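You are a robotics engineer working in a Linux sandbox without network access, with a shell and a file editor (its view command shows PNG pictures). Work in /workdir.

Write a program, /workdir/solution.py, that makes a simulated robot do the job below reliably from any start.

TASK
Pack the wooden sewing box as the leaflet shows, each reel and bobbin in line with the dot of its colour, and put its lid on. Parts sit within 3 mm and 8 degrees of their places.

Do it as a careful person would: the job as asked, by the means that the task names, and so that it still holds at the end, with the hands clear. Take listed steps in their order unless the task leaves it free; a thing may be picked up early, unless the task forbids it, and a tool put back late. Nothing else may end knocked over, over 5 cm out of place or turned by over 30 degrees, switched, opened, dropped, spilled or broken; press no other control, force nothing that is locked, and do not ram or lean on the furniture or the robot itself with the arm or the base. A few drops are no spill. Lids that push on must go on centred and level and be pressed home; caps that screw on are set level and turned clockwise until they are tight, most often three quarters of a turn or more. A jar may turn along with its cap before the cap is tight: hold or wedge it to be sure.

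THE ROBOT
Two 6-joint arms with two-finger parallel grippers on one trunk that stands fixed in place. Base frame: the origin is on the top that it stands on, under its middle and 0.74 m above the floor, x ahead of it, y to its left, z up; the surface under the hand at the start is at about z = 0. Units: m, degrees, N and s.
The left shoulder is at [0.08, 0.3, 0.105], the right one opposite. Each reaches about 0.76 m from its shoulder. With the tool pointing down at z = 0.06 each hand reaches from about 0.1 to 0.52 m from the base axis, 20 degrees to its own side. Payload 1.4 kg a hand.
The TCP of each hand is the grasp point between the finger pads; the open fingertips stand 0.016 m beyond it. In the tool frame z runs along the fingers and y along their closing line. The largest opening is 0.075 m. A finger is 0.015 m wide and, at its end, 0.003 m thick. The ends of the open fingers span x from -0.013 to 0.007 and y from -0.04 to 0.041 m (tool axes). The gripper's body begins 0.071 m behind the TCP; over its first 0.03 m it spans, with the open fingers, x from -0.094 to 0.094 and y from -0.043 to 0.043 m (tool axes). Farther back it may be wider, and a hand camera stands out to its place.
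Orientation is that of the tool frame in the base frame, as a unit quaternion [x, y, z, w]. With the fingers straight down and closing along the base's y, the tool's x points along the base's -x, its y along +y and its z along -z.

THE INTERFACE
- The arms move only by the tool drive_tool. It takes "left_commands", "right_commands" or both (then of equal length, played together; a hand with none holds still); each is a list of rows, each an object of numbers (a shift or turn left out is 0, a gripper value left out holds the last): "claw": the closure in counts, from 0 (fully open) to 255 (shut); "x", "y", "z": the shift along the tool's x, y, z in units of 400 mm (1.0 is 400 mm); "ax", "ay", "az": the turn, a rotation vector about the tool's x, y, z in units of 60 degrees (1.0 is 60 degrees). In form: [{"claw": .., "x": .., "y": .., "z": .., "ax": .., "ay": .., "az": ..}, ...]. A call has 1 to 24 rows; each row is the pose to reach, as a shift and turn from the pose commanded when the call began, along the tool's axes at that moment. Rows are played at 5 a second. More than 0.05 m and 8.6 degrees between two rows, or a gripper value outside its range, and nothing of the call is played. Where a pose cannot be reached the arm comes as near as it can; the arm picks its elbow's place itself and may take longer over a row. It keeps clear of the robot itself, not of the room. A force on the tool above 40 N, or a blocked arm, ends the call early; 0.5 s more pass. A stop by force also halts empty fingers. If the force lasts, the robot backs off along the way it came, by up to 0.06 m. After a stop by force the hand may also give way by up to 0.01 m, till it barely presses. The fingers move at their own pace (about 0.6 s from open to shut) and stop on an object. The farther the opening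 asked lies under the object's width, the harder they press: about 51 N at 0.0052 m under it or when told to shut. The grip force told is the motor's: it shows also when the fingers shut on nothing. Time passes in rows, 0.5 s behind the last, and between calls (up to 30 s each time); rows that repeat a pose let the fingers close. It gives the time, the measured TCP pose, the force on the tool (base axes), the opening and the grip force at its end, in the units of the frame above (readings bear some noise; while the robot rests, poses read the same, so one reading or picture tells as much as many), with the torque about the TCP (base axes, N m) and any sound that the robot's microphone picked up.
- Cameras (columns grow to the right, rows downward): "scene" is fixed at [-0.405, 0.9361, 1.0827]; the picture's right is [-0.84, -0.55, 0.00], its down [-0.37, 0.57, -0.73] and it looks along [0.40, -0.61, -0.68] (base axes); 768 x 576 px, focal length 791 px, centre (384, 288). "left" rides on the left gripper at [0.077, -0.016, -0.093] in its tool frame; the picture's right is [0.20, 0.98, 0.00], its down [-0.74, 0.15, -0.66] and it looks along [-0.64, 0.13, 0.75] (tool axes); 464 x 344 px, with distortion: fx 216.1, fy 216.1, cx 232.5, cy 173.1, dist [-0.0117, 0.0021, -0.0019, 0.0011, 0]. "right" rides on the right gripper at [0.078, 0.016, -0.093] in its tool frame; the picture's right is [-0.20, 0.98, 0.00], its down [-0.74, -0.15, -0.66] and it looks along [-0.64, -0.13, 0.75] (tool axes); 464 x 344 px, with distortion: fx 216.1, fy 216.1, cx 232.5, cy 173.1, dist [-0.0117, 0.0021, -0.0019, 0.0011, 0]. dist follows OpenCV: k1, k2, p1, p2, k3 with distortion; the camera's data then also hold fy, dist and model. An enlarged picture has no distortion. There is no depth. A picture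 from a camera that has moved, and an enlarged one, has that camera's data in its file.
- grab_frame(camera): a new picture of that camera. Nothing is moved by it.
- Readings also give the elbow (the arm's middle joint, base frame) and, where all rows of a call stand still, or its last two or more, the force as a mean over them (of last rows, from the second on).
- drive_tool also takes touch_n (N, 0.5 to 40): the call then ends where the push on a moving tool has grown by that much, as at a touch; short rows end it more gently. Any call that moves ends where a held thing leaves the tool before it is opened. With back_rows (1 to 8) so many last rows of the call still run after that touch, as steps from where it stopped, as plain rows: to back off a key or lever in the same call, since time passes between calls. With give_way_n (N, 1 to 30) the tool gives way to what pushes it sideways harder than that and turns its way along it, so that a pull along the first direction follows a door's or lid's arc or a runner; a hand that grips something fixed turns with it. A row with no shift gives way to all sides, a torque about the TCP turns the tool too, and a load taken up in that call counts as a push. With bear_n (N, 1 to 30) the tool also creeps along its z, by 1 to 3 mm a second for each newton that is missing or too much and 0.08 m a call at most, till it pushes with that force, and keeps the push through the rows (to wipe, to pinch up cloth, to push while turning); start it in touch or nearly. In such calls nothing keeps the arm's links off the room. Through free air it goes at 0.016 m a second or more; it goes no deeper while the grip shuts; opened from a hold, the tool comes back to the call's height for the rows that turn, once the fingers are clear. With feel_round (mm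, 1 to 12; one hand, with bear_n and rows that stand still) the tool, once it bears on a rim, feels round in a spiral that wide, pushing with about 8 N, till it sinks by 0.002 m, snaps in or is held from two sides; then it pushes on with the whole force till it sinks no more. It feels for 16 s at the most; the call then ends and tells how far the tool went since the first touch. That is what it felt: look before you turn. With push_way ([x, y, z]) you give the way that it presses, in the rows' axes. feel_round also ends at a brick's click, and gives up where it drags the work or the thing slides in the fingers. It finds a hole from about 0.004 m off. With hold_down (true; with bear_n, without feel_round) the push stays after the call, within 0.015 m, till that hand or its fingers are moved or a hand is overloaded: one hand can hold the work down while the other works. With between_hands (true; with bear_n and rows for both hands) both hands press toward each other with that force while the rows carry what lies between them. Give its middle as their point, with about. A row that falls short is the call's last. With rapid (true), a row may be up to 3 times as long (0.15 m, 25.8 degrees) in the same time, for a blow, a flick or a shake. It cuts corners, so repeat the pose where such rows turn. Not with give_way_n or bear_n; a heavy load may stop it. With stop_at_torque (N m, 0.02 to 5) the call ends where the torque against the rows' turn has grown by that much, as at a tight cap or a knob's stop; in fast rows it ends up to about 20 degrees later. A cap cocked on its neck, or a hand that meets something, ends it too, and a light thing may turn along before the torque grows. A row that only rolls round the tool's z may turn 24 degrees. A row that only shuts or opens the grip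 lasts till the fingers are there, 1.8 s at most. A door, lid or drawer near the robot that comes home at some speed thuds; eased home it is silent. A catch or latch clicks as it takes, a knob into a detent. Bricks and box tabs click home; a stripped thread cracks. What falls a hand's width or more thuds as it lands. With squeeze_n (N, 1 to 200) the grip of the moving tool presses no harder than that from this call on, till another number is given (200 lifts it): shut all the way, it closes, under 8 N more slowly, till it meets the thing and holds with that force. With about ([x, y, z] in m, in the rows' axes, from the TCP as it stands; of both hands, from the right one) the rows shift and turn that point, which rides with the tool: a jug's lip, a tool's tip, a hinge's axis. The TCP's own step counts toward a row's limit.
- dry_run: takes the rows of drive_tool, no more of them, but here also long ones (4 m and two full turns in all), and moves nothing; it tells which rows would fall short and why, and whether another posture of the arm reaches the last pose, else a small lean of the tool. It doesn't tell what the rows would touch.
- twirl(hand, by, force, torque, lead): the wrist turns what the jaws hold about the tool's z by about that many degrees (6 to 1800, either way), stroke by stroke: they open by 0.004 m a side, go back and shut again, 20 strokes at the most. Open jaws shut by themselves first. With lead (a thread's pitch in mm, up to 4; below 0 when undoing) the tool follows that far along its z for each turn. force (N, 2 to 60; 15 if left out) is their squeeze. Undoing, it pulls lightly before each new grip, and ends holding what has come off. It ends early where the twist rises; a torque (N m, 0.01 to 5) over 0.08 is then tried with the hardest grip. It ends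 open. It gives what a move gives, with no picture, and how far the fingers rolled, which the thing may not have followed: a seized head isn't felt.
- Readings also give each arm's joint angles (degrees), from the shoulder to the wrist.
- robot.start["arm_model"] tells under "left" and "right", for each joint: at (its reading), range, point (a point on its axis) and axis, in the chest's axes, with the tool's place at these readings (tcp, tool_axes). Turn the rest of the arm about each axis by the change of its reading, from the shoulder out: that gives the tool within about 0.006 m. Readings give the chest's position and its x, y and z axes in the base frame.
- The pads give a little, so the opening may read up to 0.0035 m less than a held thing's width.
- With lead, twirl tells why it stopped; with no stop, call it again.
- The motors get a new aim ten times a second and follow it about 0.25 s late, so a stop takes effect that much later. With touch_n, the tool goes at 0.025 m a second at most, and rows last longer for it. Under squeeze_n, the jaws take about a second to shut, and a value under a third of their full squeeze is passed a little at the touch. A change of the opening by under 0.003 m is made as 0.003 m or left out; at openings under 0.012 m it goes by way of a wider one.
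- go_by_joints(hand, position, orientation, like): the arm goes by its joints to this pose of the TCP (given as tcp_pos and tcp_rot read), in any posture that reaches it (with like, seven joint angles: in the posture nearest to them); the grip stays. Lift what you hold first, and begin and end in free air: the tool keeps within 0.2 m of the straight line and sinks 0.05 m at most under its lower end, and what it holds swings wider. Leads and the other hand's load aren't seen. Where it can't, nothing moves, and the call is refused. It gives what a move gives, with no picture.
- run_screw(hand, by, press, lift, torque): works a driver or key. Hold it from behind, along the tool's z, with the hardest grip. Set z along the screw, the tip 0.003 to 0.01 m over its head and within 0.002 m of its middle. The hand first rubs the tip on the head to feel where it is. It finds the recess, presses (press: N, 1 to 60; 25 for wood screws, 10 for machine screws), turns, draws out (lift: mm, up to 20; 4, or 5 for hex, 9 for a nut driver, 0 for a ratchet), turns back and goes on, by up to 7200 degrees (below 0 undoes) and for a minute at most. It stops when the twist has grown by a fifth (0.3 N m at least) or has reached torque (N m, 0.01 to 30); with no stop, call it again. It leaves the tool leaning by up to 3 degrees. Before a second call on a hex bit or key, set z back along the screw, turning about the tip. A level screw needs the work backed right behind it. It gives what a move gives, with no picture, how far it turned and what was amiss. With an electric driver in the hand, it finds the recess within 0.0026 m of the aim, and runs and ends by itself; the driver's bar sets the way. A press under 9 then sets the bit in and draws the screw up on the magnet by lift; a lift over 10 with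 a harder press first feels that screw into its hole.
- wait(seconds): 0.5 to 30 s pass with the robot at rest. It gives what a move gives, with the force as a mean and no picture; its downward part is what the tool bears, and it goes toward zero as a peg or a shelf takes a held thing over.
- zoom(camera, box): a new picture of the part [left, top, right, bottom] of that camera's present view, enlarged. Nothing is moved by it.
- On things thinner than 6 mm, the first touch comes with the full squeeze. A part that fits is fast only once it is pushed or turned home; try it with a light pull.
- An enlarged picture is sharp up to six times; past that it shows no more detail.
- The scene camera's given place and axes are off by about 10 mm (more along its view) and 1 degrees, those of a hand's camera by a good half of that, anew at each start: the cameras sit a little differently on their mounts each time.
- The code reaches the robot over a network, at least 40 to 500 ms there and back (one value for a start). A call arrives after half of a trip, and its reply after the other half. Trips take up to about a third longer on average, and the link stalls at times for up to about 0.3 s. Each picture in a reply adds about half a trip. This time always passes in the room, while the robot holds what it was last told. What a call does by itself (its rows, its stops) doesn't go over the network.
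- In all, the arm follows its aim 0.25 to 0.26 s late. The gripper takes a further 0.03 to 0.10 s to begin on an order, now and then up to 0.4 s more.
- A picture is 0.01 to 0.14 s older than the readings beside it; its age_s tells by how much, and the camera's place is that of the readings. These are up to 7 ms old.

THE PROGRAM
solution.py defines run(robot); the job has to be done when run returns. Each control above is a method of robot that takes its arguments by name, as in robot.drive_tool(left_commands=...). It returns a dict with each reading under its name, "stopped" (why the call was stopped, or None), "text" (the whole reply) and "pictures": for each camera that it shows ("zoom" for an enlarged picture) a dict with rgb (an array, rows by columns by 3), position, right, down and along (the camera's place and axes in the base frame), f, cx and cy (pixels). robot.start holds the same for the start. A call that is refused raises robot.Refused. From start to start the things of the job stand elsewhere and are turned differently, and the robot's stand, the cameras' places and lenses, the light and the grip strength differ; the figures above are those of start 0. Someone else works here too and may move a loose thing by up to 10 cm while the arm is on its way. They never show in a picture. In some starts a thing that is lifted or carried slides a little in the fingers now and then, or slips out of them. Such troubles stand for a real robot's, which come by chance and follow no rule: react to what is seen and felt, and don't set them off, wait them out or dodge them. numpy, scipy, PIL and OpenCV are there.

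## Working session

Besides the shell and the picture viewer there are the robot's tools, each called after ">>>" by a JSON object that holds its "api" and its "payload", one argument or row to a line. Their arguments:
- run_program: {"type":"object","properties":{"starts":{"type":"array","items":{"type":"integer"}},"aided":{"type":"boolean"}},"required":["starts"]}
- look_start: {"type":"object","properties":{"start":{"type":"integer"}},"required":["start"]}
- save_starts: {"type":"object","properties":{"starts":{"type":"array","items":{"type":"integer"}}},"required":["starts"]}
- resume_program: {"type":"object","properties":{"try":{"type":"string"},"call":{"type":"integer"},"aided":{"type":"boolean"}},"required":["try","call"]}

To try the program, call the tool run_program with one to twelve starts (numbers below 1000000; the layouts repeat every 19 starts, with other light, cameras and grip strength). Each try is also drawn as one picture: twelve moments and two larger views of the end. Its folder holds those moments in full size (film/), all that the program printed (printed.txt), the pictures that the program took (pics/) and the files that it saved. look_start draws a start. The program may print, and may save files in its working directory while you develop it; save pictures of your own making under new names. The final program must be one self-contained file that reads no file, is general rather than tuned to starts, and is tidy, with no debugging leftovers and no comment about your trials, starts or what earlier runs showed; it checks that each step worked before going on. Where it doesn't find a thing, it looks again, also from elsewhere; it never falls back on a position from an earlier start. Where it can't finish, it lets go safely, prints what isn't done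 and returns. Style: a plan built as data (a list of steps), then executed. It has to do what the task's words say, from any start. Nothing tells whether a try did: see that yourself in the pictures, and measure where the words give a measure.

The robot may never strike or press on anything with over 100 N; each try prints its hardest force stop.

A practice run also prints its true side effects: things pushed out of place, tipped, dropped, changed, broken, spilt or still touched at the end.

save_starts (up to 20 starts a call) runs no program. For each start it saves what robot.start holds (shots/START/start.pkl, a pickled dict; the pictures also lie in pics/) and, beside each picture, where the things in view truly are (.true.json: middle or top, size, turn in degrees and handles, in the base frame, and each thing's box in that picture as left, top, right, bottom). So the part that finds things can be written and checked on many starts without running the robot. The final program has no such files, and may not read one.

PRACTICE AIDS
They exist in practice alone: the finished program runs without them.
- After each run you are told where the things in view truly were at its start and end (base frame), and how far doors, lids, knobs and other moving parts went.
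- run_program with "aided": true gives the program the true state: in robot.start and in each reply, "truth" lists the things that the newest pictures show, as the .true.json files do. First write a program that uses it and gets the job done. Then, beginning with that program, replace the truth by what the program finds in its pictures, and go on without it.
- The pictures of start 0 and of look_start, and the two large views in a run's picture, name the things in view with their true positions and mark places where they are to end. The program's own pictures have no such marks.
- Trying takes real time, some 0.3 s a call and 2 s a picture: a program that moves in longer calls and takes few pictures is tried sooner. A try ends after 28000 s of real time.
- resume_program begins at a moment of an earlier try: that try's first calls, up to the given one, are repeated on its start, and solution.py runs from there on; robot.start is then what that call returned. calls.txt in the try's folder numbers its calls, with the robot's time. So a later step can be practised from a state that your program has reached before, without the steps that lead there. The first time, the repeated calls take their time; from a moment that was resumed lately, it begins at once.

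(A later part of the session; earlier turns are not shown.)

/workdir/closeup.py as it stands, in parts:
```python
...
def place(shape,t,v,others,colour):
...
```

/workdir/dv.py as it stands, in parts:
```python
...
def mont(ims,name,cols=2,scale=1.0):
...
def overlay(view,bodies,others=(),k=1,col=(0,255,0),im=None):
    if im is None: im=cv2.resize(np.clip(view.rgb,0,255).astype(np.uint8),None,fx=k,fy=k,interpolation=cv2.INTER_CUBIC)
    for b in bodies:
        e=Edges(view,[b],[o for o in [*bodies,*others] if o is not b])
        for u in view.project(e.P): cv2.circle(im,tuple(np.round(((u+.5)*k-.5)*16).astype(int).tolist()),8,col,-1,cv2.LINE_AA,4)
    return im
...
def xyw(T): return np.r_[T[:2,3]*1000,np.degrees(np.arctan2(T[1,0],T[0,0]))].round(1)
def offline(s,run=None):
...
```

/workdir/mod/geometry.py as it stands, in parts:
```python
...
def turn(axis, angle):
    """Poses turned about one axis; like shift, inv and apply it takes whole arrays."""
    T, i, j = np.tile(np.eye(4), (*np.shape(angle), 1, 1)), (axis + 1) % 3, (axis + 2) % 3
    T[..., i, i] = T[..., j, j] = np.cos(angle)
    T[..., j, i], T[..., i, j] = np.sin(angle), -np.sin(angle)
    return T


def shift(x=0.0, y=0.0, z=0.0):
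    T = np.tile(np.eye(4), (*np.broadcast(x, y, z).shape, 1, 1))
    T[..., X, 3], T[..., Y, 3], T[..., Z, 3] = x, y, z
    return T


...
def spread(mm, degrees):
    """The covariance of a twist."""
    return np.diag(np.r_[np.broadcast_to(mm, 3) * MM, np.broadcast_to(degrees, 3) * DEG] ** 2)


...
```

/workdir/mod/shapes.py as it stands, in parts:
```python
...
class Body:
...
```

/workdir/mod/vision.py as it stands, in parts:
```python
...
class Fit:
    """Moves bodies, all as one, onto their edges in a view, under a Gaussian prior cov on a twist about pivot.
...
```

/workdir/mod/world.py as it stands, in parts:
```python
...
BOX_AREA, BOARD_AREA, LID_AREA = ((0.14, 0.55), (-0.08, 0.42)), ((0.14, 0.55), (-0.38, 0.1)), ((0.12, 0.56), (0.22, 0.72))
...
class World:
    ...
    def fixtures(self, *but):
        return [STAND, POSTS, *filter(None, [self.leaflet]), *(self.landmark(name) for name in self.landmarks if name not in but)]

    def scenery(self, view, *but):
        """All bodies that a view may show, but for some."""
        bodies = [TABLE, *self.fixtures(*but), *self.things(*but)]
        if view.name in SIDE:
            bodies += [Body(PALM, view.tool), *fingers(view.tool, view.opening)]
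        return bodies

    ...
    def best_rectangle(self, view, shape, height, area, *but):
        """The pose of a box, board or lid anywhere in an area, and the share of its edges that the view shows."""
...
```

>>> {"api": "run_program", "payload": {
  "starts": [3,4,9,10,14,17,18,8]
}}

```text
start 3: the program ran to its end; ended at 43 s after 31 calls; force stops 0; side effects: none; picture: runs/009_start3/film.png
truly, at the start (base frame, m): wooden sewing box middle [0.392, 0.233, 0.034], turned -89.0 degrees; cotton reel middle [0.522, -0.092, 0.022], turned 2.0 degrees; plastic bobbin middle [0.3, -0.195, 0.006], turned 71.0 degrees; cotton reel middle [0.349, -0.156, 0.028], turned -169.0 degrees; plastic bobbin middle [0.323, 0.024, 0.012], turned 91.0 degrees; cotton reel middle [0.435, 0.028, 0.028], turned -90.0 degrees; plastic bobbin middle [0.081, -0.132, 0.006], turned -105.0 degrees; cotton reel middle [0.435, -0.034, 0.028], turned -90.0 degrees; plastic bobbin middle [0.187, 0.032, 0.006], turned -115.0 degrees; cotton reel middle [0.39, -0.094, 0.028], turned 174.0 degrees; plastic bobbin middle [0.338, -0.044, 0.012], turned -122.0 degrees; pink tape measure middle [0.124, -0.021, 0.009], turned -153.0 degrees; green pincushion middle [0.315, -0.096, 0.026], turned -90.0 degrees; brass thimble middle [0.418, 0.066, 0.011], turned -17.0 degrees; purple needle tube middle [0.451, -0.096, 0.032], turned 14.0 degrees; blue marking chalk middle [0.375, 0.028, 0.026], turned -90.0 degrees
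truly, at the end (base frame, m): wooden sewing box middle [0.392, 0.233, 0.034], turned -89.0 degrees; cotton reel middle [0.522, -0.092, 0.022], turned 2.0 degrees; plastic bobbin middle [0.3, -0.195, 0.006], turned 71.0 degrees; cotton reel middle [0.349, -0.156, 0.028], turned -169.0 degrees; plastic bobbin middle [0.323, 0.024, 0.012], turned 91.0 degrees; cotton reel middle [0.435, 0.028, 0.028], turned -90.0 degrees; plastic bobbin middle [0.081, -0.132, 0.006], turned -105.0 degrees; cotton reel middle [0.435, -0.034, 0.028], turned -90.0 degrees; plastic bobbin middle [0.187, 0.032, 0.006], turned -115.0 degrees; cotton reel middle [0.39, -0.094, 0.028], turned 174.0 degrees; plastic bobbin middle [0.338, -0.044, 0.012], turned -122.0 degrees; pink tape measure middle [0.124, -0.021, 0.009], turned -153.0 degrees; green pincushion middle [0.315, -0.096, 0.026], turned -90.0 degrees; brass thimble middle [0.418, 0.066, 0.011], turned -17.0 degrees; purple needle tube middle [0.451, -0.096, 0.032], turned 14.0 degrees; blue marking chalk middle [0.375, 0.028, 0.026], turned -90.0 degrees
fingers [0.98, 0.48] [array([-0.25,  0.7 ,  7.13, -6.8 , -7.13,  6.93]), array([-1.65, -4.18, -6.77, -0.81,  5.82, 17.38])]
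stand 0.89 265
box [392.5 233.5 -89.3] 0.8
board [365.2 -65.5  -0.1] 0.7
left {'box': 0.77, 'board': 0.31} left {'box': 0.8, 'board': 0.55} left {'box': 0.64, 'board': 0.5} right {'box': 0.66, 'board': 0.67} right {'box': 0.77, 'board': 0.66} right {'box': 0.91, 'board': 0.48} [392.7 233.  -89.3] [365.2 -65.3  -0. ] 61

start 4: the program ran to its end; ended at 43 s after 29 calls; force stops 0; side effects: none; picture: runs/009_start4/film.png
truly, at the start (base frame, m): wooden sewing box middle [0.303, 0.236, 0.034], turned 157.0 degrees; cotton reel middle [0.435, -0.096, 0.028], turned -90.0 degrees; plastic bobbin middle [0.257, -0.014, 0.012], turned -123.0 degrees; cotton reel middle [0.374, -0.184, 0.028], turned -135.0 degrees; plastic bobbin middle [0.315, -0.034, 0.012], turned -90.0 degrees; cotton reel middle [0.385, -0.064, 0.028], turned 148.0 degrees; plastic bobbin middle [0.13, 0.016, 0.006], turned -82.0 degrees; cotton reel middle [0.309, -0.174, 0.028], turned 120.0 degrees; plastic bobbin middle [0.138, -0.035, 0.006], turned 156.0 degrees; cotton reel middle [0.435, -0.158, 0.028], turned -90.0 degrees; plastic bobbin middle [0.313, 0.02, 0.012], turned -22.0 degrees; pink tape measure middle [0.056, -0.091, 0.009], turned -8.0 degrees; green pincushion middle [0.315, -0.096, 0.026], turned -90.0 degrees; brass thimble middle [0.508, -0.209, 0.008], turned -1.0 degrees; purple needle tube middle [0.389, -0.129, 0.032], turned 165.0 degrees; blue marking chalk middle [0.375, 0.028, 0.026], turned -90.0 degrees
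truly, at the end (base frame, m): wooden sewing box middle [0.303, 0.236, 0.034], turned 157.0 degrees; cotton reel middle [0.435, -0.096, 0.028], turned -90.0 degrees; plastic bobbin middle [0.257, -0.014, 0.012], turned -123.0 degrees; cotton reel middle [0.374, -0.184, 0.028], turned -135.0 degrees; plastic bobbin middle [0.315, -0.034, 0.012], turned -90.0 degrees; cotton reel middle [0.385, -0.064, 0.028], turned 148.0 degrees; plastic bobbin middle [0.13, 0.016, 0.006], turned -82.0 degrees; cotton reel middle [0.309, -0.174, 0.028], turned 120.0 degrees; plastic bobbin middle [0.138, -0.035, 0.006], turned 156.0 degrees; cotton reel middle [0.435, -0.158, 0.028], turned -90.0 degrees; plastic bobbin middle [0.313, 0.02, 0.012], turned -22.0 degrees; pink tape measure middle [0.056, -0.091, 0.009], turned -8.0 degrees; green pincushion middle [0.315, -0.096, 0.026], turned -90.0 degrees; brass thimble middle [0.508, -0.209, 0.008], turned -1.0 degrees; purple needle tube middle [0.389, -0.129, 0.032], turned 165.0 degrees; blue marking chalk middle [0.375, 0.028, 0.026], turned -90.0 degrees
fingers [0.62, 0.86] [array([  6.6 ,  -1.67,  13.55, -15.76, -16.64,  -7.54]), array([-1.94,  2.46,  0.09, -9.63,  7.19,  4.8 ])]
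stand 0.92 291
box [302.5 236.1 157.3] 0.75
board [365.5 -65.    0. ] 0.61
left {'box': 0.76, 'board': 0.7} left {'box': 0.84, 'board': 0.65} left {'box': 0.79, 'board': 0.54} right {'box': 0.78, 'board': 0.7} right {'box': 0.67, 'board': 0.69} right {'board': 0.54} [302.5 236.2 157.4] [365.3 -64.7   0. ] 63

start 9: the program ran to its end; ended at 46 s after 31 calls; force stops 0; side effects: none; picture: runs/009_start9/film.png
truly, at the start (base frame, m): wooden sewing box middle [0.341, 0.245, 0.034], turned -10.0 degrees; cotton reel middle [0.494, -0.202, 0.022], turned 165.0 degrees; plastic bobbin middle [0.246, -0.07, 0.012], turned -171.0 degrees; cotton reel middle [0.37, -0.182, 0.028], turned 153.0 degrees; plastic bobbin middle [0.52, -0.069, 0.006], turned -68.0 degrees; cotton reel middle [0.411, 0.028, 0.028], turned -3.0 degrees; plastic bobbin middle [0.131, -0.112, 0.006], turned 128.0 degrees; cotton reel middle [0.422, -0.07, 0.028], turned -85.0 degrees; plastic bobbin middle [0.249, -0.199, 0.006], turned 145.0 degrees; cotton reel middle [0.435, -0.158, 0.028], turned -90.0 degrees; plastic bobbin middle [0.315, -0.158, 0.012], turned -90.0 degrees; pink tape measure middle [0.263, 0.058, 0.015], turned 103.0 degrees; green pincushion middle [0.315, -0.096, 0.026], turned -90.0 degrees; brass thimble middle [0.517, -0.018, 0.011], turned -42.0 degrees; purple needle tube middle [0.375, -0.034, 0.032], turned -90.0 degrees; blue marking chalk middle [0.375, 0.028, 0.026], turned -90.0 degrees
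truly, at the end (base frame, m): wooden sewing box middle [0.341, 0.245, 0.034], turned -10.0 degrees; cotton reel middle [0.494, -0.202, 0.022], turned 165.0 degrees; plastic bobbin middle [0.246, -0.07, 0.012], turned -171.0 degrees; cotton reel middle [0.37, -0.182, 0.028], turned 153.0 degrees; plastic bobbin middle [0.52, -0.069, 0.006], turned -68.0 degrees; cotton reel middle [0.411, 0.028, 0.028], turned -3.0 degrees; plastic bobbin middle [0.131, -0.112, 0.006], turned 128.0 degrees; cotton reel middle [0.422, -0.07, 0.028], turned -85.0 degrees; plastic bobbin middle [0.249, -0.199, 0.006], turned 145.0 degrees; cotton reel middle [0.435, -0.158, 0.028], turned -90.0 degrees; plastic bobbin middle [0.315, -0.158, 0.012], turned -90.0 degrees; pink tape measure middle [0.263, 0.058, 0.015], turned 103.0 degrees; green pincushion middle [0.315, -0.096, 0.026], turned -90.0 degrees; brass thimble middle [0.517, -0.018, 0.011], turned -42.0 degrees; purple needle tube middle [0.375, -0.034, 0.032], turned -90.0 degrees; blue marking chalk middle [0.375, 0.028, 0.026], turned -90.0 degrees
fingers [0.94, 0.96] [array([  3.06,  -0.63,  -2.97,  -0.67, -11.57, -23.48]), array([-0.6 , -0.4 ,  5.47,  1.1 ,  3.14,  3.02])]
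stand 0.9 222
box [341.  245.2 -10. ] 0.55
board [365.  -64.1   0.1] 0.66
left {'box': 0.69, 'board': 0.62} left {'box': 0.72, 'board': 0.63} left {'box': 0.84, 'board': 0.45} right {'box': 0.67, 'board': 0.57} right {'box': 0.74, 'board': 0.61} right {'board': 0.46} [341.1 245.9 -10. ] [365.4 -64.5   0.1] 63

start 10: the program crashed; ended at 26 s after 18 calls; force stops 0; side effects: none; picture: runs/009_start10/film.png
truly, at the start (base frame, m): wooden sewing box middle [0.311, 0.233, 0.034], turned -174.0 degrees; cotton reel middle [0.435, -0.096, 0.028], turned -90.0 degrees; plastic bobbin middle [0.092, -0.167, 0.006], turned -73.0 degrees; cotton reel middle [0.38, -0.199, 0.025], turned 71.0 degrees; plastic bobbin middle [0.513, -0.192, 0.006], turned -67.0 degrees; cotton reel middle [0.435, 0.028, 0.028], turned -90.0 degrees; plastic bobbin middle [0.121, 0.012, 0.006], turned 14.0 degrees; cotton reel middle [0.401, -0.031, 0.028], turned 11.0 degrees; plastic bobbin middle [0.118, -0.121, 0.006], turned -111.0 degrees; cotton reel middle [0.439, -0.146, 0.028], turned 5.0 degrees; plastic bobbin middle [0.431, -0.19, 0.01], turned -19.0 degrees; pink tape measure middle [0.29, 0.025, 0.015], turned -90.0 degrees; green pincushion middle [0.301, -0.095, 0.026], turned -17.0 degrees; brass thimble middle [0.52, -0.105, 0.011], turned -23.0 degrees; purple needle tube middle [0.353, -0.044, 0.032], turned 176.0 degrees; blue marking chalk middle [0.375, 0.028, 0.026], turned -90.0 degrees
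truly, at the end (base frame, m): wooden sewing box middle [0.311, 0.233, 0.034], turned -174.0 degrees; cotton reel middle [0.435, -0.096, 0.028], turned -90.0 degrees; plastic bobbin middle [0.092, -0.167, 0.006], turned -73.0 degrees; cotton reel middle [0.38, -0.199, 0.025], turned 71.0 degrees; plastic bobbin middle [0.513, -0.192, 0.006], turned -67.0 degrees; cotton reel middle [0.435, 0.028, 0.028], turned -90.0 degrees; plastic bobbin middle [0.121, 0.012, 0.006], turned 14.0 degrees; cotton reel middle [0.401, -0.031, 0.028], turned 11.0 degrees; plastic bobbin middle [0.118, -0.121, 0.006], turned -111.0 degrees; cotton reel middle [0.439, -0.146, 0.028], turned 5.0 degrees; plastic bobbin middle [0.431, -0.19, 0.01], turned -19.0 degrees; pink tape measure middle [0.29, 0.025, 0.015], turned -90.0 degrees; green pincushion middle [0.301, -0.095, 0.026], turned -17.0 degrees; brass thimble middle [0.52, -0.105, 0.011], turned -23.0 degrees; purple needle tube middle [0.353, -0.044, 0.032], turned 176.0 degrees; blue marking chalk middle [0.375, 0.028, 0.026], turned -90.0 degrees
fingers [0.49, 0.96] [array([  2.39,  -2.6 , -12.67,  -2.75,  -7.73, -16.77]), array([ -3.59,  -0.25,  -4.85, -16.96,  19.87,  14.67])]
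stand 0.87 226
box [ 311.4  235.4 -173.4] 0.79
board [365.7 -64.4   0.1] 0.65
left {'box': 0.72, 'board': 0.72} Traceback (most recent call last):
  File "<frozen runpy>", line 203, in _run_module_as_main
  File "<frozen runpy>", line 88, in _run_code
  File "solution.py", line 20, in run
    if w.visit(h,p,side):
       ~~~~~~~^^^^^^^^^^
  File "/workdir/mod/world.py", line 131, in visit
    self.park(other)
    ~~~~~~~~~^^^^^^^
  File "/workdir/mod/world.py", line 108, in park
    self.travel(hand, PARKED[hand])
    ~~~~~~~~~~~^^^^^^^^^^^^^^^^^^^^
  File "/workdir/mod/world.py", line 104, in travel
    arm.follow(route(self.belief, terrain or self.terrain(), hand, goal, balls), opening, pace)
               ~~~~~^^^^^^^^^^^^^^^^^^^^^^^^^^^^^^^^^^^^^^^^^^^^^^^^^^^^^^^^^^^
  File "/workdir/mod/planner.py", line 114, in route
    raise Trouble(f'no free way for the {hand} arm')
arm.Trouble: no free way for the right arm

start 14: the program ran to its end; ended at 49 s after 30 calls; force stops 0; side effects: none; picture: runs/009_start14/film.png
truly, at the start (base frame, m): wooden sewing box middle [0.319, 0.226, 0.034], turned 13.0 degrees; cotton reel middle [0.385, -0.092, 0.028], turned 167.0 degrees; plastic bobbin middle [0.21, -0.085, 0.006], turned 134.0 degrees; cotton reel middle [0.331, -0.042, 0.028], turned 140.0 degrees; plastic bobbin middle [0.32, -0.191, 0.01], turned -70.0 degrees; cotton reel middle [0.432, 0.091, 0.015], turned -7.0 degrees; plastic bobbin middle [0.148, 0.004, 0.006], turned 4.0 degrees; cotton reel middle [0.435, -0.034, 0.028], turned -90.0 degrees; plastic bobbin middle [0.178, 0.056, 0.006], turned -177.0 degrees; cotton reel middle [0.37, -0.175, 0.028], turned 146.0 degrees; plastic bobbin middle [0.478, 0.061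, 0.01], turned -104.0 degrees; pink tape measure middle [0.29, 0.025, 0.015], turned -90.0 degrees; green pincushion middle [0.315, -0.096, 0.026], turned -90.0 degrees; brass thimble middle [0.393, -0.024, 0.017], turned 139.0 degrees; purple needle tube middle [0.519, -0.091, 0.026], turned -43.0 degrees; blue marking chalk middle [0.375, 0.028, 0.026], turned -90.0 degrees
truly, at the end (base frame, m): wooden sewing box middle [0.319, 0.226, 0.034], turned 13.0 degrees; cotton reel middle [0.385, -0.092, 0.028], turned 167.0 degrees; plastic bobbin middle [0.21, -0.085, 0.006], turned 134.0 degrees; cotton reel middle [0.331, -0.042, 0.028], turned 140.0 degrees; plastic bobbin middle [0.32, -0.191, 0.01], turned -70.0 degrees; cotton reel middle [0.432, 0.091, 0.015], turned -7.0 degrees; plastic bobbin middle [0.148, 0.004, 0.006], turned 4.0 degrees; cotton reel middle [0.435, -0.034, 0.028], turned -90.0 degrees; plastic bobbin middle [0.178, 0.056, 0.006], turned -177.0 degrees; cotton reel middle [0.37, -0.175, 0.028], turned 146.0 degrees; plastic bobbin middle [0.478, 0.061, 0.01], turned -104.0 degrees; pink tape measure middle [0.29, 0.025, 0.015], turned -90.0 degrees; green pincushion middle [0.315, -0.096, 0.026], turned -90.0 degrees; brass thimble middle [0.393, -0.024, 0.017], turned 139.0 degrees; purple needle tube middle [0.519, -0.091, 0.026], turned -43.0 degrees; blue marking chalk middle [0.375, 0.028, 0.026], turned -90.0 degrees
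fingers [0.9, 0.96] [array([  6.42,  -0.61,  -1.09, -23.53, -23.01,  -3.49]), array([ -5.14,   2.75, -18.76,  -0.83,  23.25,   9.62])]
stand 0.9 63
box [315.5 225.9  13.3] 0.79
board [365.1 -65.    0.2] 0.66
left {'box': 0.7, 'board': 0.75} left {'box': 0.81, 'board': 0.67} left {'box': 0.73, 'board': 0.54} right {'box': 0.82, 'board': 0.68} right {'box': 0.65, 'board': 0.73} right {'board': 0.52} [317.6 227.7  13.4] [365.7 -63.5   0.4] 69

start 17: the program ran to its end; ended at 62 s after 32 calls; force stops 0; side effects: none; picture: runs/009_start17/film.png
truly, at the start (base frame, m): wooden sewing box middle [0.315, 0.142, 0.034], turned -91.0 degrees; cotton reel middle [0.385, -0.196, 0.028], turned -90.0 degrees; plastic bobbin middle [0.127, -0.045, 0.006], turned 91.0 degrees; cotton reel middle [0.325, -0.258, 0.028], turned -90.0 degrees; plastic bobbin middle [0.423, -0.047, 0.012], turned -34.0 degrees; cotton reel middle [0.374, -0.024, 0.026], turned -16.0 degrees; plastic bobbin middle [0.106, -0.171, 0.006], turned 157.0 degrees; cotton reel middle [0.332, -0.215, 0.028], turned 177.0 degrees; plastic bobbin middle [0.232, -0.047, 0.012], turned -37.0 degrees; cotton reel middle [0.38, -0.241, 0.028], turned -10.0 degrees; plastic bobbin middle [0.252, -0.11, 0.012], turned -88.0 degrees; pink tape measure middle [0.029, -0.122, 0.009], turned -118.0 degrees; green pincushion middle [0.265, -0.196, 0.026], turned -90.0 degrees; brass thimble middle [0.433, -0.303, 0.008], turned -173.0 degrees; purple needle tube middle [0.372, -0.147, 0.032], turned -167.0 degrees; blue marking chalk middle [0.325, -0.072, 0.026], turned -90.0 degrees
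truly, at the end (base frame, m): wooden sewing box middle [0.315, 0.142, 0.034], turned -91.0 degrees; cotton reel middle [0.385, -0.196, 0.028], turned -90.0 degrees; plastic bobbin middle [0.127, -0.045, 0.006], turned 91.0 degrees; cotton reel middle [0.325, -0.258, 0.028], turned -90.0 degrees; plastic bobbin middle [0.423, -0.047, 0.012], turned -34.0 degrees; cotton reel middle [0.374, -0.024, 0.026], turned -16.0 degrees; plastic bobbin middle [0.106, -0.171, 0.006], turned 157.0 degrees; cotton reel middle [0.332, -0.215, 0.028], turned 177.0 degrees; plastic bobbin middle [0.232, -0.047, 0.012], turned -37.0 degrees; cotton reel middle [0.38, -0.241, 0.028], turned -10.0 degrees; plastic bobbin middle [0.252, -0.11, 0.012], turned -88.0 degrees; pink tape measure middle [0.029, -0.122, 0.009], turned -118.0 degrees; green pincushion middle [0.265, -0.196, 0.026], turned -90.0 degrees; brass thimble middle [0.433, -0.303, 0.008], turned -173.0 degrees; purple needle tube middle [0.372, -0.147, 0.032], turned -167.0 degrees; blue marking chalk middle [0.325, -0.072, 0.026], turned -90.0 degrees
fingers [0.64, 0.96] [array([ -2.68,  -4.05,   2.19,   5.9 , -10.5 ,  -5.04]), array([ 0.33,  0.09, 11.08, -5.91, -0.43,  8.61])]
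stand 0.93 233
box [313.9 142.4 -91. ] 0.81
board [ 315.3 -164.6    0. ] 0.68
left {'box': 0.64, 'board': 0.54} left {'box': 0.66, 'board': 0.63} left {'box': 0.64, 'board': 0.53} right {'box': 0.72, 'board': 0.73} right {'box': 0.84, 'board': 0.64} right {'board': 0.54} [314.3 142.2 -91. ] [ 315.2 -164.8    0. ] 78

start 18: the program ran to its end; ended at 47 s after 32 calls; force stops 0; side effects: none; picture: runs/009_start18/film.png
truly, at the start (base frame, m): wooden sewing box middle [0.393, 0.13, 0.034], turned -87.0 degrees; cotton reel middle [0.435, -0.196, 0.028], turned -90.0 degrees; plastic bobbin middle [0.279, -0.299, 0.006], turned 93.0 degrees; cotton reel middle [0.376, -0.186, 0.028], turned -75.0 degrees; plastic bobbin middle [0.315, -0.134, 0.012], turned -90.0 degrees; cotton reel middle [0.449, -0.055, 0.028], turned -125.0 degrees; plastic bobbin middle [0.257, -0.162, 0.012], turned -92.0 degrees; cotton reel middle [0.435, -0.134, 0.028], turned -90.0 degrees; plastic bobbin middle [0.041, -0.09, 0.006], turned -102.0 degrees; cotton reel middle [0.433, -0.303, 0.025], turned -145.0 degrees; plastic bobbin middle [0.315, -0.258, 0.012], turned -90.0 degrees; pink tape measure middle [0.29, -0.075, 0.015], turned -90.0 degrees; green pincushion middle [0.315, -0.196, 0.026], turned -90.0 degrees; brass thimble middle [0.49, -0.298, 0.011], turned 49.0 degrees; purple needle tube middle [0.375, -0.134, 0.032], turned -90.0 degrees; blue marking chalk middle [0.375, -0.072, 0.026], turned -90.0 degrees
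truly, at the end (base frame, m): wooden sewing box middle [0.393, 0.13, 0.034], turned -87.0 degrees; cotton reel middle [0.435, -0.196, 0.028], turned -90.0 degrees; plastic bobbin middle [0.279, -0.299, 0.006], turned 93.0 degrees; cotton reel middle [0.376, -0.186, 0.028], turned -75.0 degrees; plastic bobbin middle [0.315, -0.134, 0.012], turned -90.0 degrees; cotton reel middle [0.449, -0.055, 0.028], turned -125.0 degrees; plastic bobbin middle [0.257, -0.162, 0.012], turned -92.0 degrees; cotton reel middle [0.435, -0.134, 0.028], turned -90.0 degrees; plastic bobbin middle [0.041, -0.09, 0.006], turned -102.0 degrees; cotton reel middle [0.433, -0.303, 0.025], turned -145.0 degrees; plastic bobbin middle [0.315, -0.258, 0.012], turned -90.0 degrees; pink tape measure middle [0.29, -0.075, 0.015], turned -90.0 degrees; green pincushion middle [0.315, -0.196, 0.026], turned -90.0 degrees; brass thimble middle [0.49, -0.298, 0.011], turned 49.0 degrees; purple needle tube middle [0.375, -0.134, 0.032], turned -90.0 degrees; blue marking chalk middle [0.375, -0.072, 0.026], turned -90.0 degrees
fingers [0.97, 0.96] [array([ -1.44,   0.96,   0.51,  17.06,  -5.75, -10.71]), array([-0.3 , -2.33,  8.86, -9.21,  4.32, -6.82])]
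stand 0.93 59
box [390.3 140.3 -85.6] 0.79
board [ 369.8 -155.5    1.5] 0.6
left {'box': 0.73, 'board': 0.44} left {'box': 0.7, 'board': 0.61} left {'box': 0.67, 'board': 0.57} right {'box': 0.82, 'board': 0.63} right {'box': 0.75, 'board': 0.51} right {'board': 0.41} [390.1 140.1 -85.6] [ 369.9 -155.6    1.4] 64

start 8: the program ran to its end; ended at 47 s after 30 calls; force stops 0; side effects: none; picture: runs/009_start8/film.png
truly, at the start (base frame, m): wooden sewing box middle [0.339, 0.235, 0.034], turned -93.0 degrees; cotton reel middle [0.435, -0.096, 0.028], turned -90.0 degrees; plastic bobbin middle [0.064, -0.085, 0.006], turned 148.0 degrees; cotton reel middle [0.374, -0.183, 0.028], turned -179.0 degrees; plastic bobbin middle [0.426, -0.138, 0.012], turned -73.0 degrees; cotton reel middle [0.435, 0.028, 0.028], turned -90.0 degrees; plastic bobbin middle [0.165, -0.074, 0.006], turned 116.0 degrees; cotton reel middle [0.435, -0.034, 0.028], turned -90.0 degrees; plastic bobbin middle [0.199, 0.05, 0.006], turned -155.0 degrees; cotton reel middle [0.474, -0.22, 0.015], turned 178.0 degrees; plastic bobbin middle [0.315, -0.158, 0.012], turned -90.0 degrees; pink tape measure middle [0.127, 0.008, 0.009], turned -153.0 degrees; green pincushion middle [0.315, -0.096, 0.026], turned -90.0 degrees; brass thimble middle [0.494, 0.081, 0.008], turned 1.0 degrees; purple needle tube middle [0.375, -0.034, 0.032], turned -90.0 degrees; blue marking chalk middle [0.375, 0.028, 0.026], turned -90.0 degrees
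truly, at the end (base frame, m): wooden sewing box middle [0.339, 0.235, 0.034], turned -93.0 degrees; cotton reel middle [0.435, -0.096, 0.028], turned -90.0 degrees; plastic bobbin middle [0.064, -0.085, 0.006], turned 148.0 degrees; cotton reel middle [0.374, -0.183, 0.028], turned -179.0 degrees; plastic bobbin middle [0.426, -0.138, 0.012], turned -73.0 degrees; cotton reel middle [0.435, 0.028, 0.028], turned -90.0 degrees; plastic bobbin middle [0.165, -0.074, 0.006], turned 116.0 degrees; cotton reel middle [0.435, -0.034, 0.028], turned -90.0 degrees; plastic bobbin middle [0.199, 0.05, 0.006], turned -155.0 degrees; cotton reel middle [0.474, -0.22, 0.015], turned 178.0 degrees; plastic bobbin middle [0.315, -0.158, 0.012], turned -90.0 degrees; pink tape measure middle [0.127, 0.008, 0.009], turned -153.0 degrees; green pincushion middle [0.315, -0.096, 0.026], turned -90.0 degrees; brass thimble middle [0.494, 0.081, 0.008], turned 1.0 degrees; purple needle tube middle [0.375, -0.034, 0.032], turned -90.0 degrees; blue marking chalk middle [0.375, 0.028, 0.026], turned -90.0 degrees
fingers [0.68, 0.9] [array([ -6.08,  -3.61,   2.95,   9.74, -18.03, -16.41]), array([-1.94,  4.47, -3.34,  2.17, 16.38, 11.88])]
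stand 0.97 115
box [341.9 228.1 -93.8] 0.51
board [364.5 -71.5  -1.1] 0.59
left {'box': 0.71, 'board': 0.64} left {'box': 0.8, 'board': 0.73} left {'box': 0.68, 'board': 0.61} right {'box': 0.87, 'board': 0.68} right {'box': 0.79, 'board': 0.65} right {'board': 0.48} [342.1 229.8 -93.7] [364.3 -70.4  -0.9] 69
```

```bash
cd /workdir && cat > t.py <<'E'
from dv import *
from world import *
ims=[]
for s in (0,1,3,4,7,8,9,13,14,17,18):
    w,V=offline(s);v=V['leaf'];t0=time.time();res=[]
    for y in (0.2,0.25,0.3,0.35):
        T=w.belief.place('board')@shift(0.166,y,0.002)@turn(Y,-58*DEG)
        f=Fit(v,[Body(LEAFLET,T)],w.scenery(v),T[:3,3],spread((8,18,.5),(.1,1,2)));res.append((f.score,f.count,f.motion@T))
    sc,n,T=max(res,key=lambda r:r[0]);w.leaflet=Body(LEAFLET,T);t1=time.time()
    L,ls=w.best_rectangle(V['lid'],LID,0.018,LID_AREA)
    print(s,[round(r[0],2) for r in res],n,xyw(inv(w.belief.place('board'))@T),round(t1-t0,2),'lid',xyw(L),(L[2,3]*1000).round(1),round(ls,2),round(time.time()-t1,2))
    ims+=[overlay(v,[w.leaflet],w.fixtures()[:2]+[TABLE]),overlay(V['lid'],[Body(LID,L)],[TABLE])]
mont(ims,'a',6,0.36)
E
python t.py
```

```text
0 [0.2, 0.2, 0.74, 0.75] 190 [167.8 324.    0.5] 0.37 lid [332.6 404.8  -0.8] 6.0 0.73 1.37
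1 [0.17, 0.98, 0.98, 0.98] 188 [157.  296.4  -0. ] 0.36 lid [378.8 532.4  93.7] 5.2 0.58 1.14
3 [0.17, 0.99, 0.99, 0.99] 202 [157.  296.4  -0. ] 0.38 lid [319.5 558.   -4.9] 2.7 0.64 1.04
4 [0.99, 0.99, 0.99, 0.47] 199 [166.2 260.9   0.6] 0.33 lid [305.4 598.9 -90.7] 4.6 0.63 1.01
7 [0.0, 0.0, 0.81, 0.61] 43 [160.1 295.1  -1. ] 0.11 lid [329.5 413.5  -9. ] 7.3 0.51 1.22
8 [0.18, 0.95, 0.95, 0.63] 173 [157.4 295.3  -0.1] 0.3 lid [347.6 606.4   7. ] 1.3 0.76 1.0
9 [0.28, 0.28, 0.83, 0.83] 189 [166.1 316.4  -2.3] 0.4 lid [306.3 560.5  86.1] 9.8 0.71 1.17
13 [0.34, 0.33, 0.59, 0.59] 218 [170.  328.9   0.5] 0.34 lid [265.  450.7  88.1] 6.6 0.57 1.36
14 [0.18, 0.66, 0.66, 0.65] 205 [159.7 295.9   0. ] 0.41 lid [345.6 515.5 175. ] 6.7 0.64 1.34
17 [0.34, 1.0, 1.0, 1.0] 181 [156.4 297.    0.1] 0.38 lid [285.7 449.5   6.5] 3.9 0.64 1.26
18 [0.3, 0.27, 0.73, 0.8] 186 [169.7 308.5   1.1] 0.38 lid [ 324.   484.1 -159. ] 2.1 0.65 1.23
```

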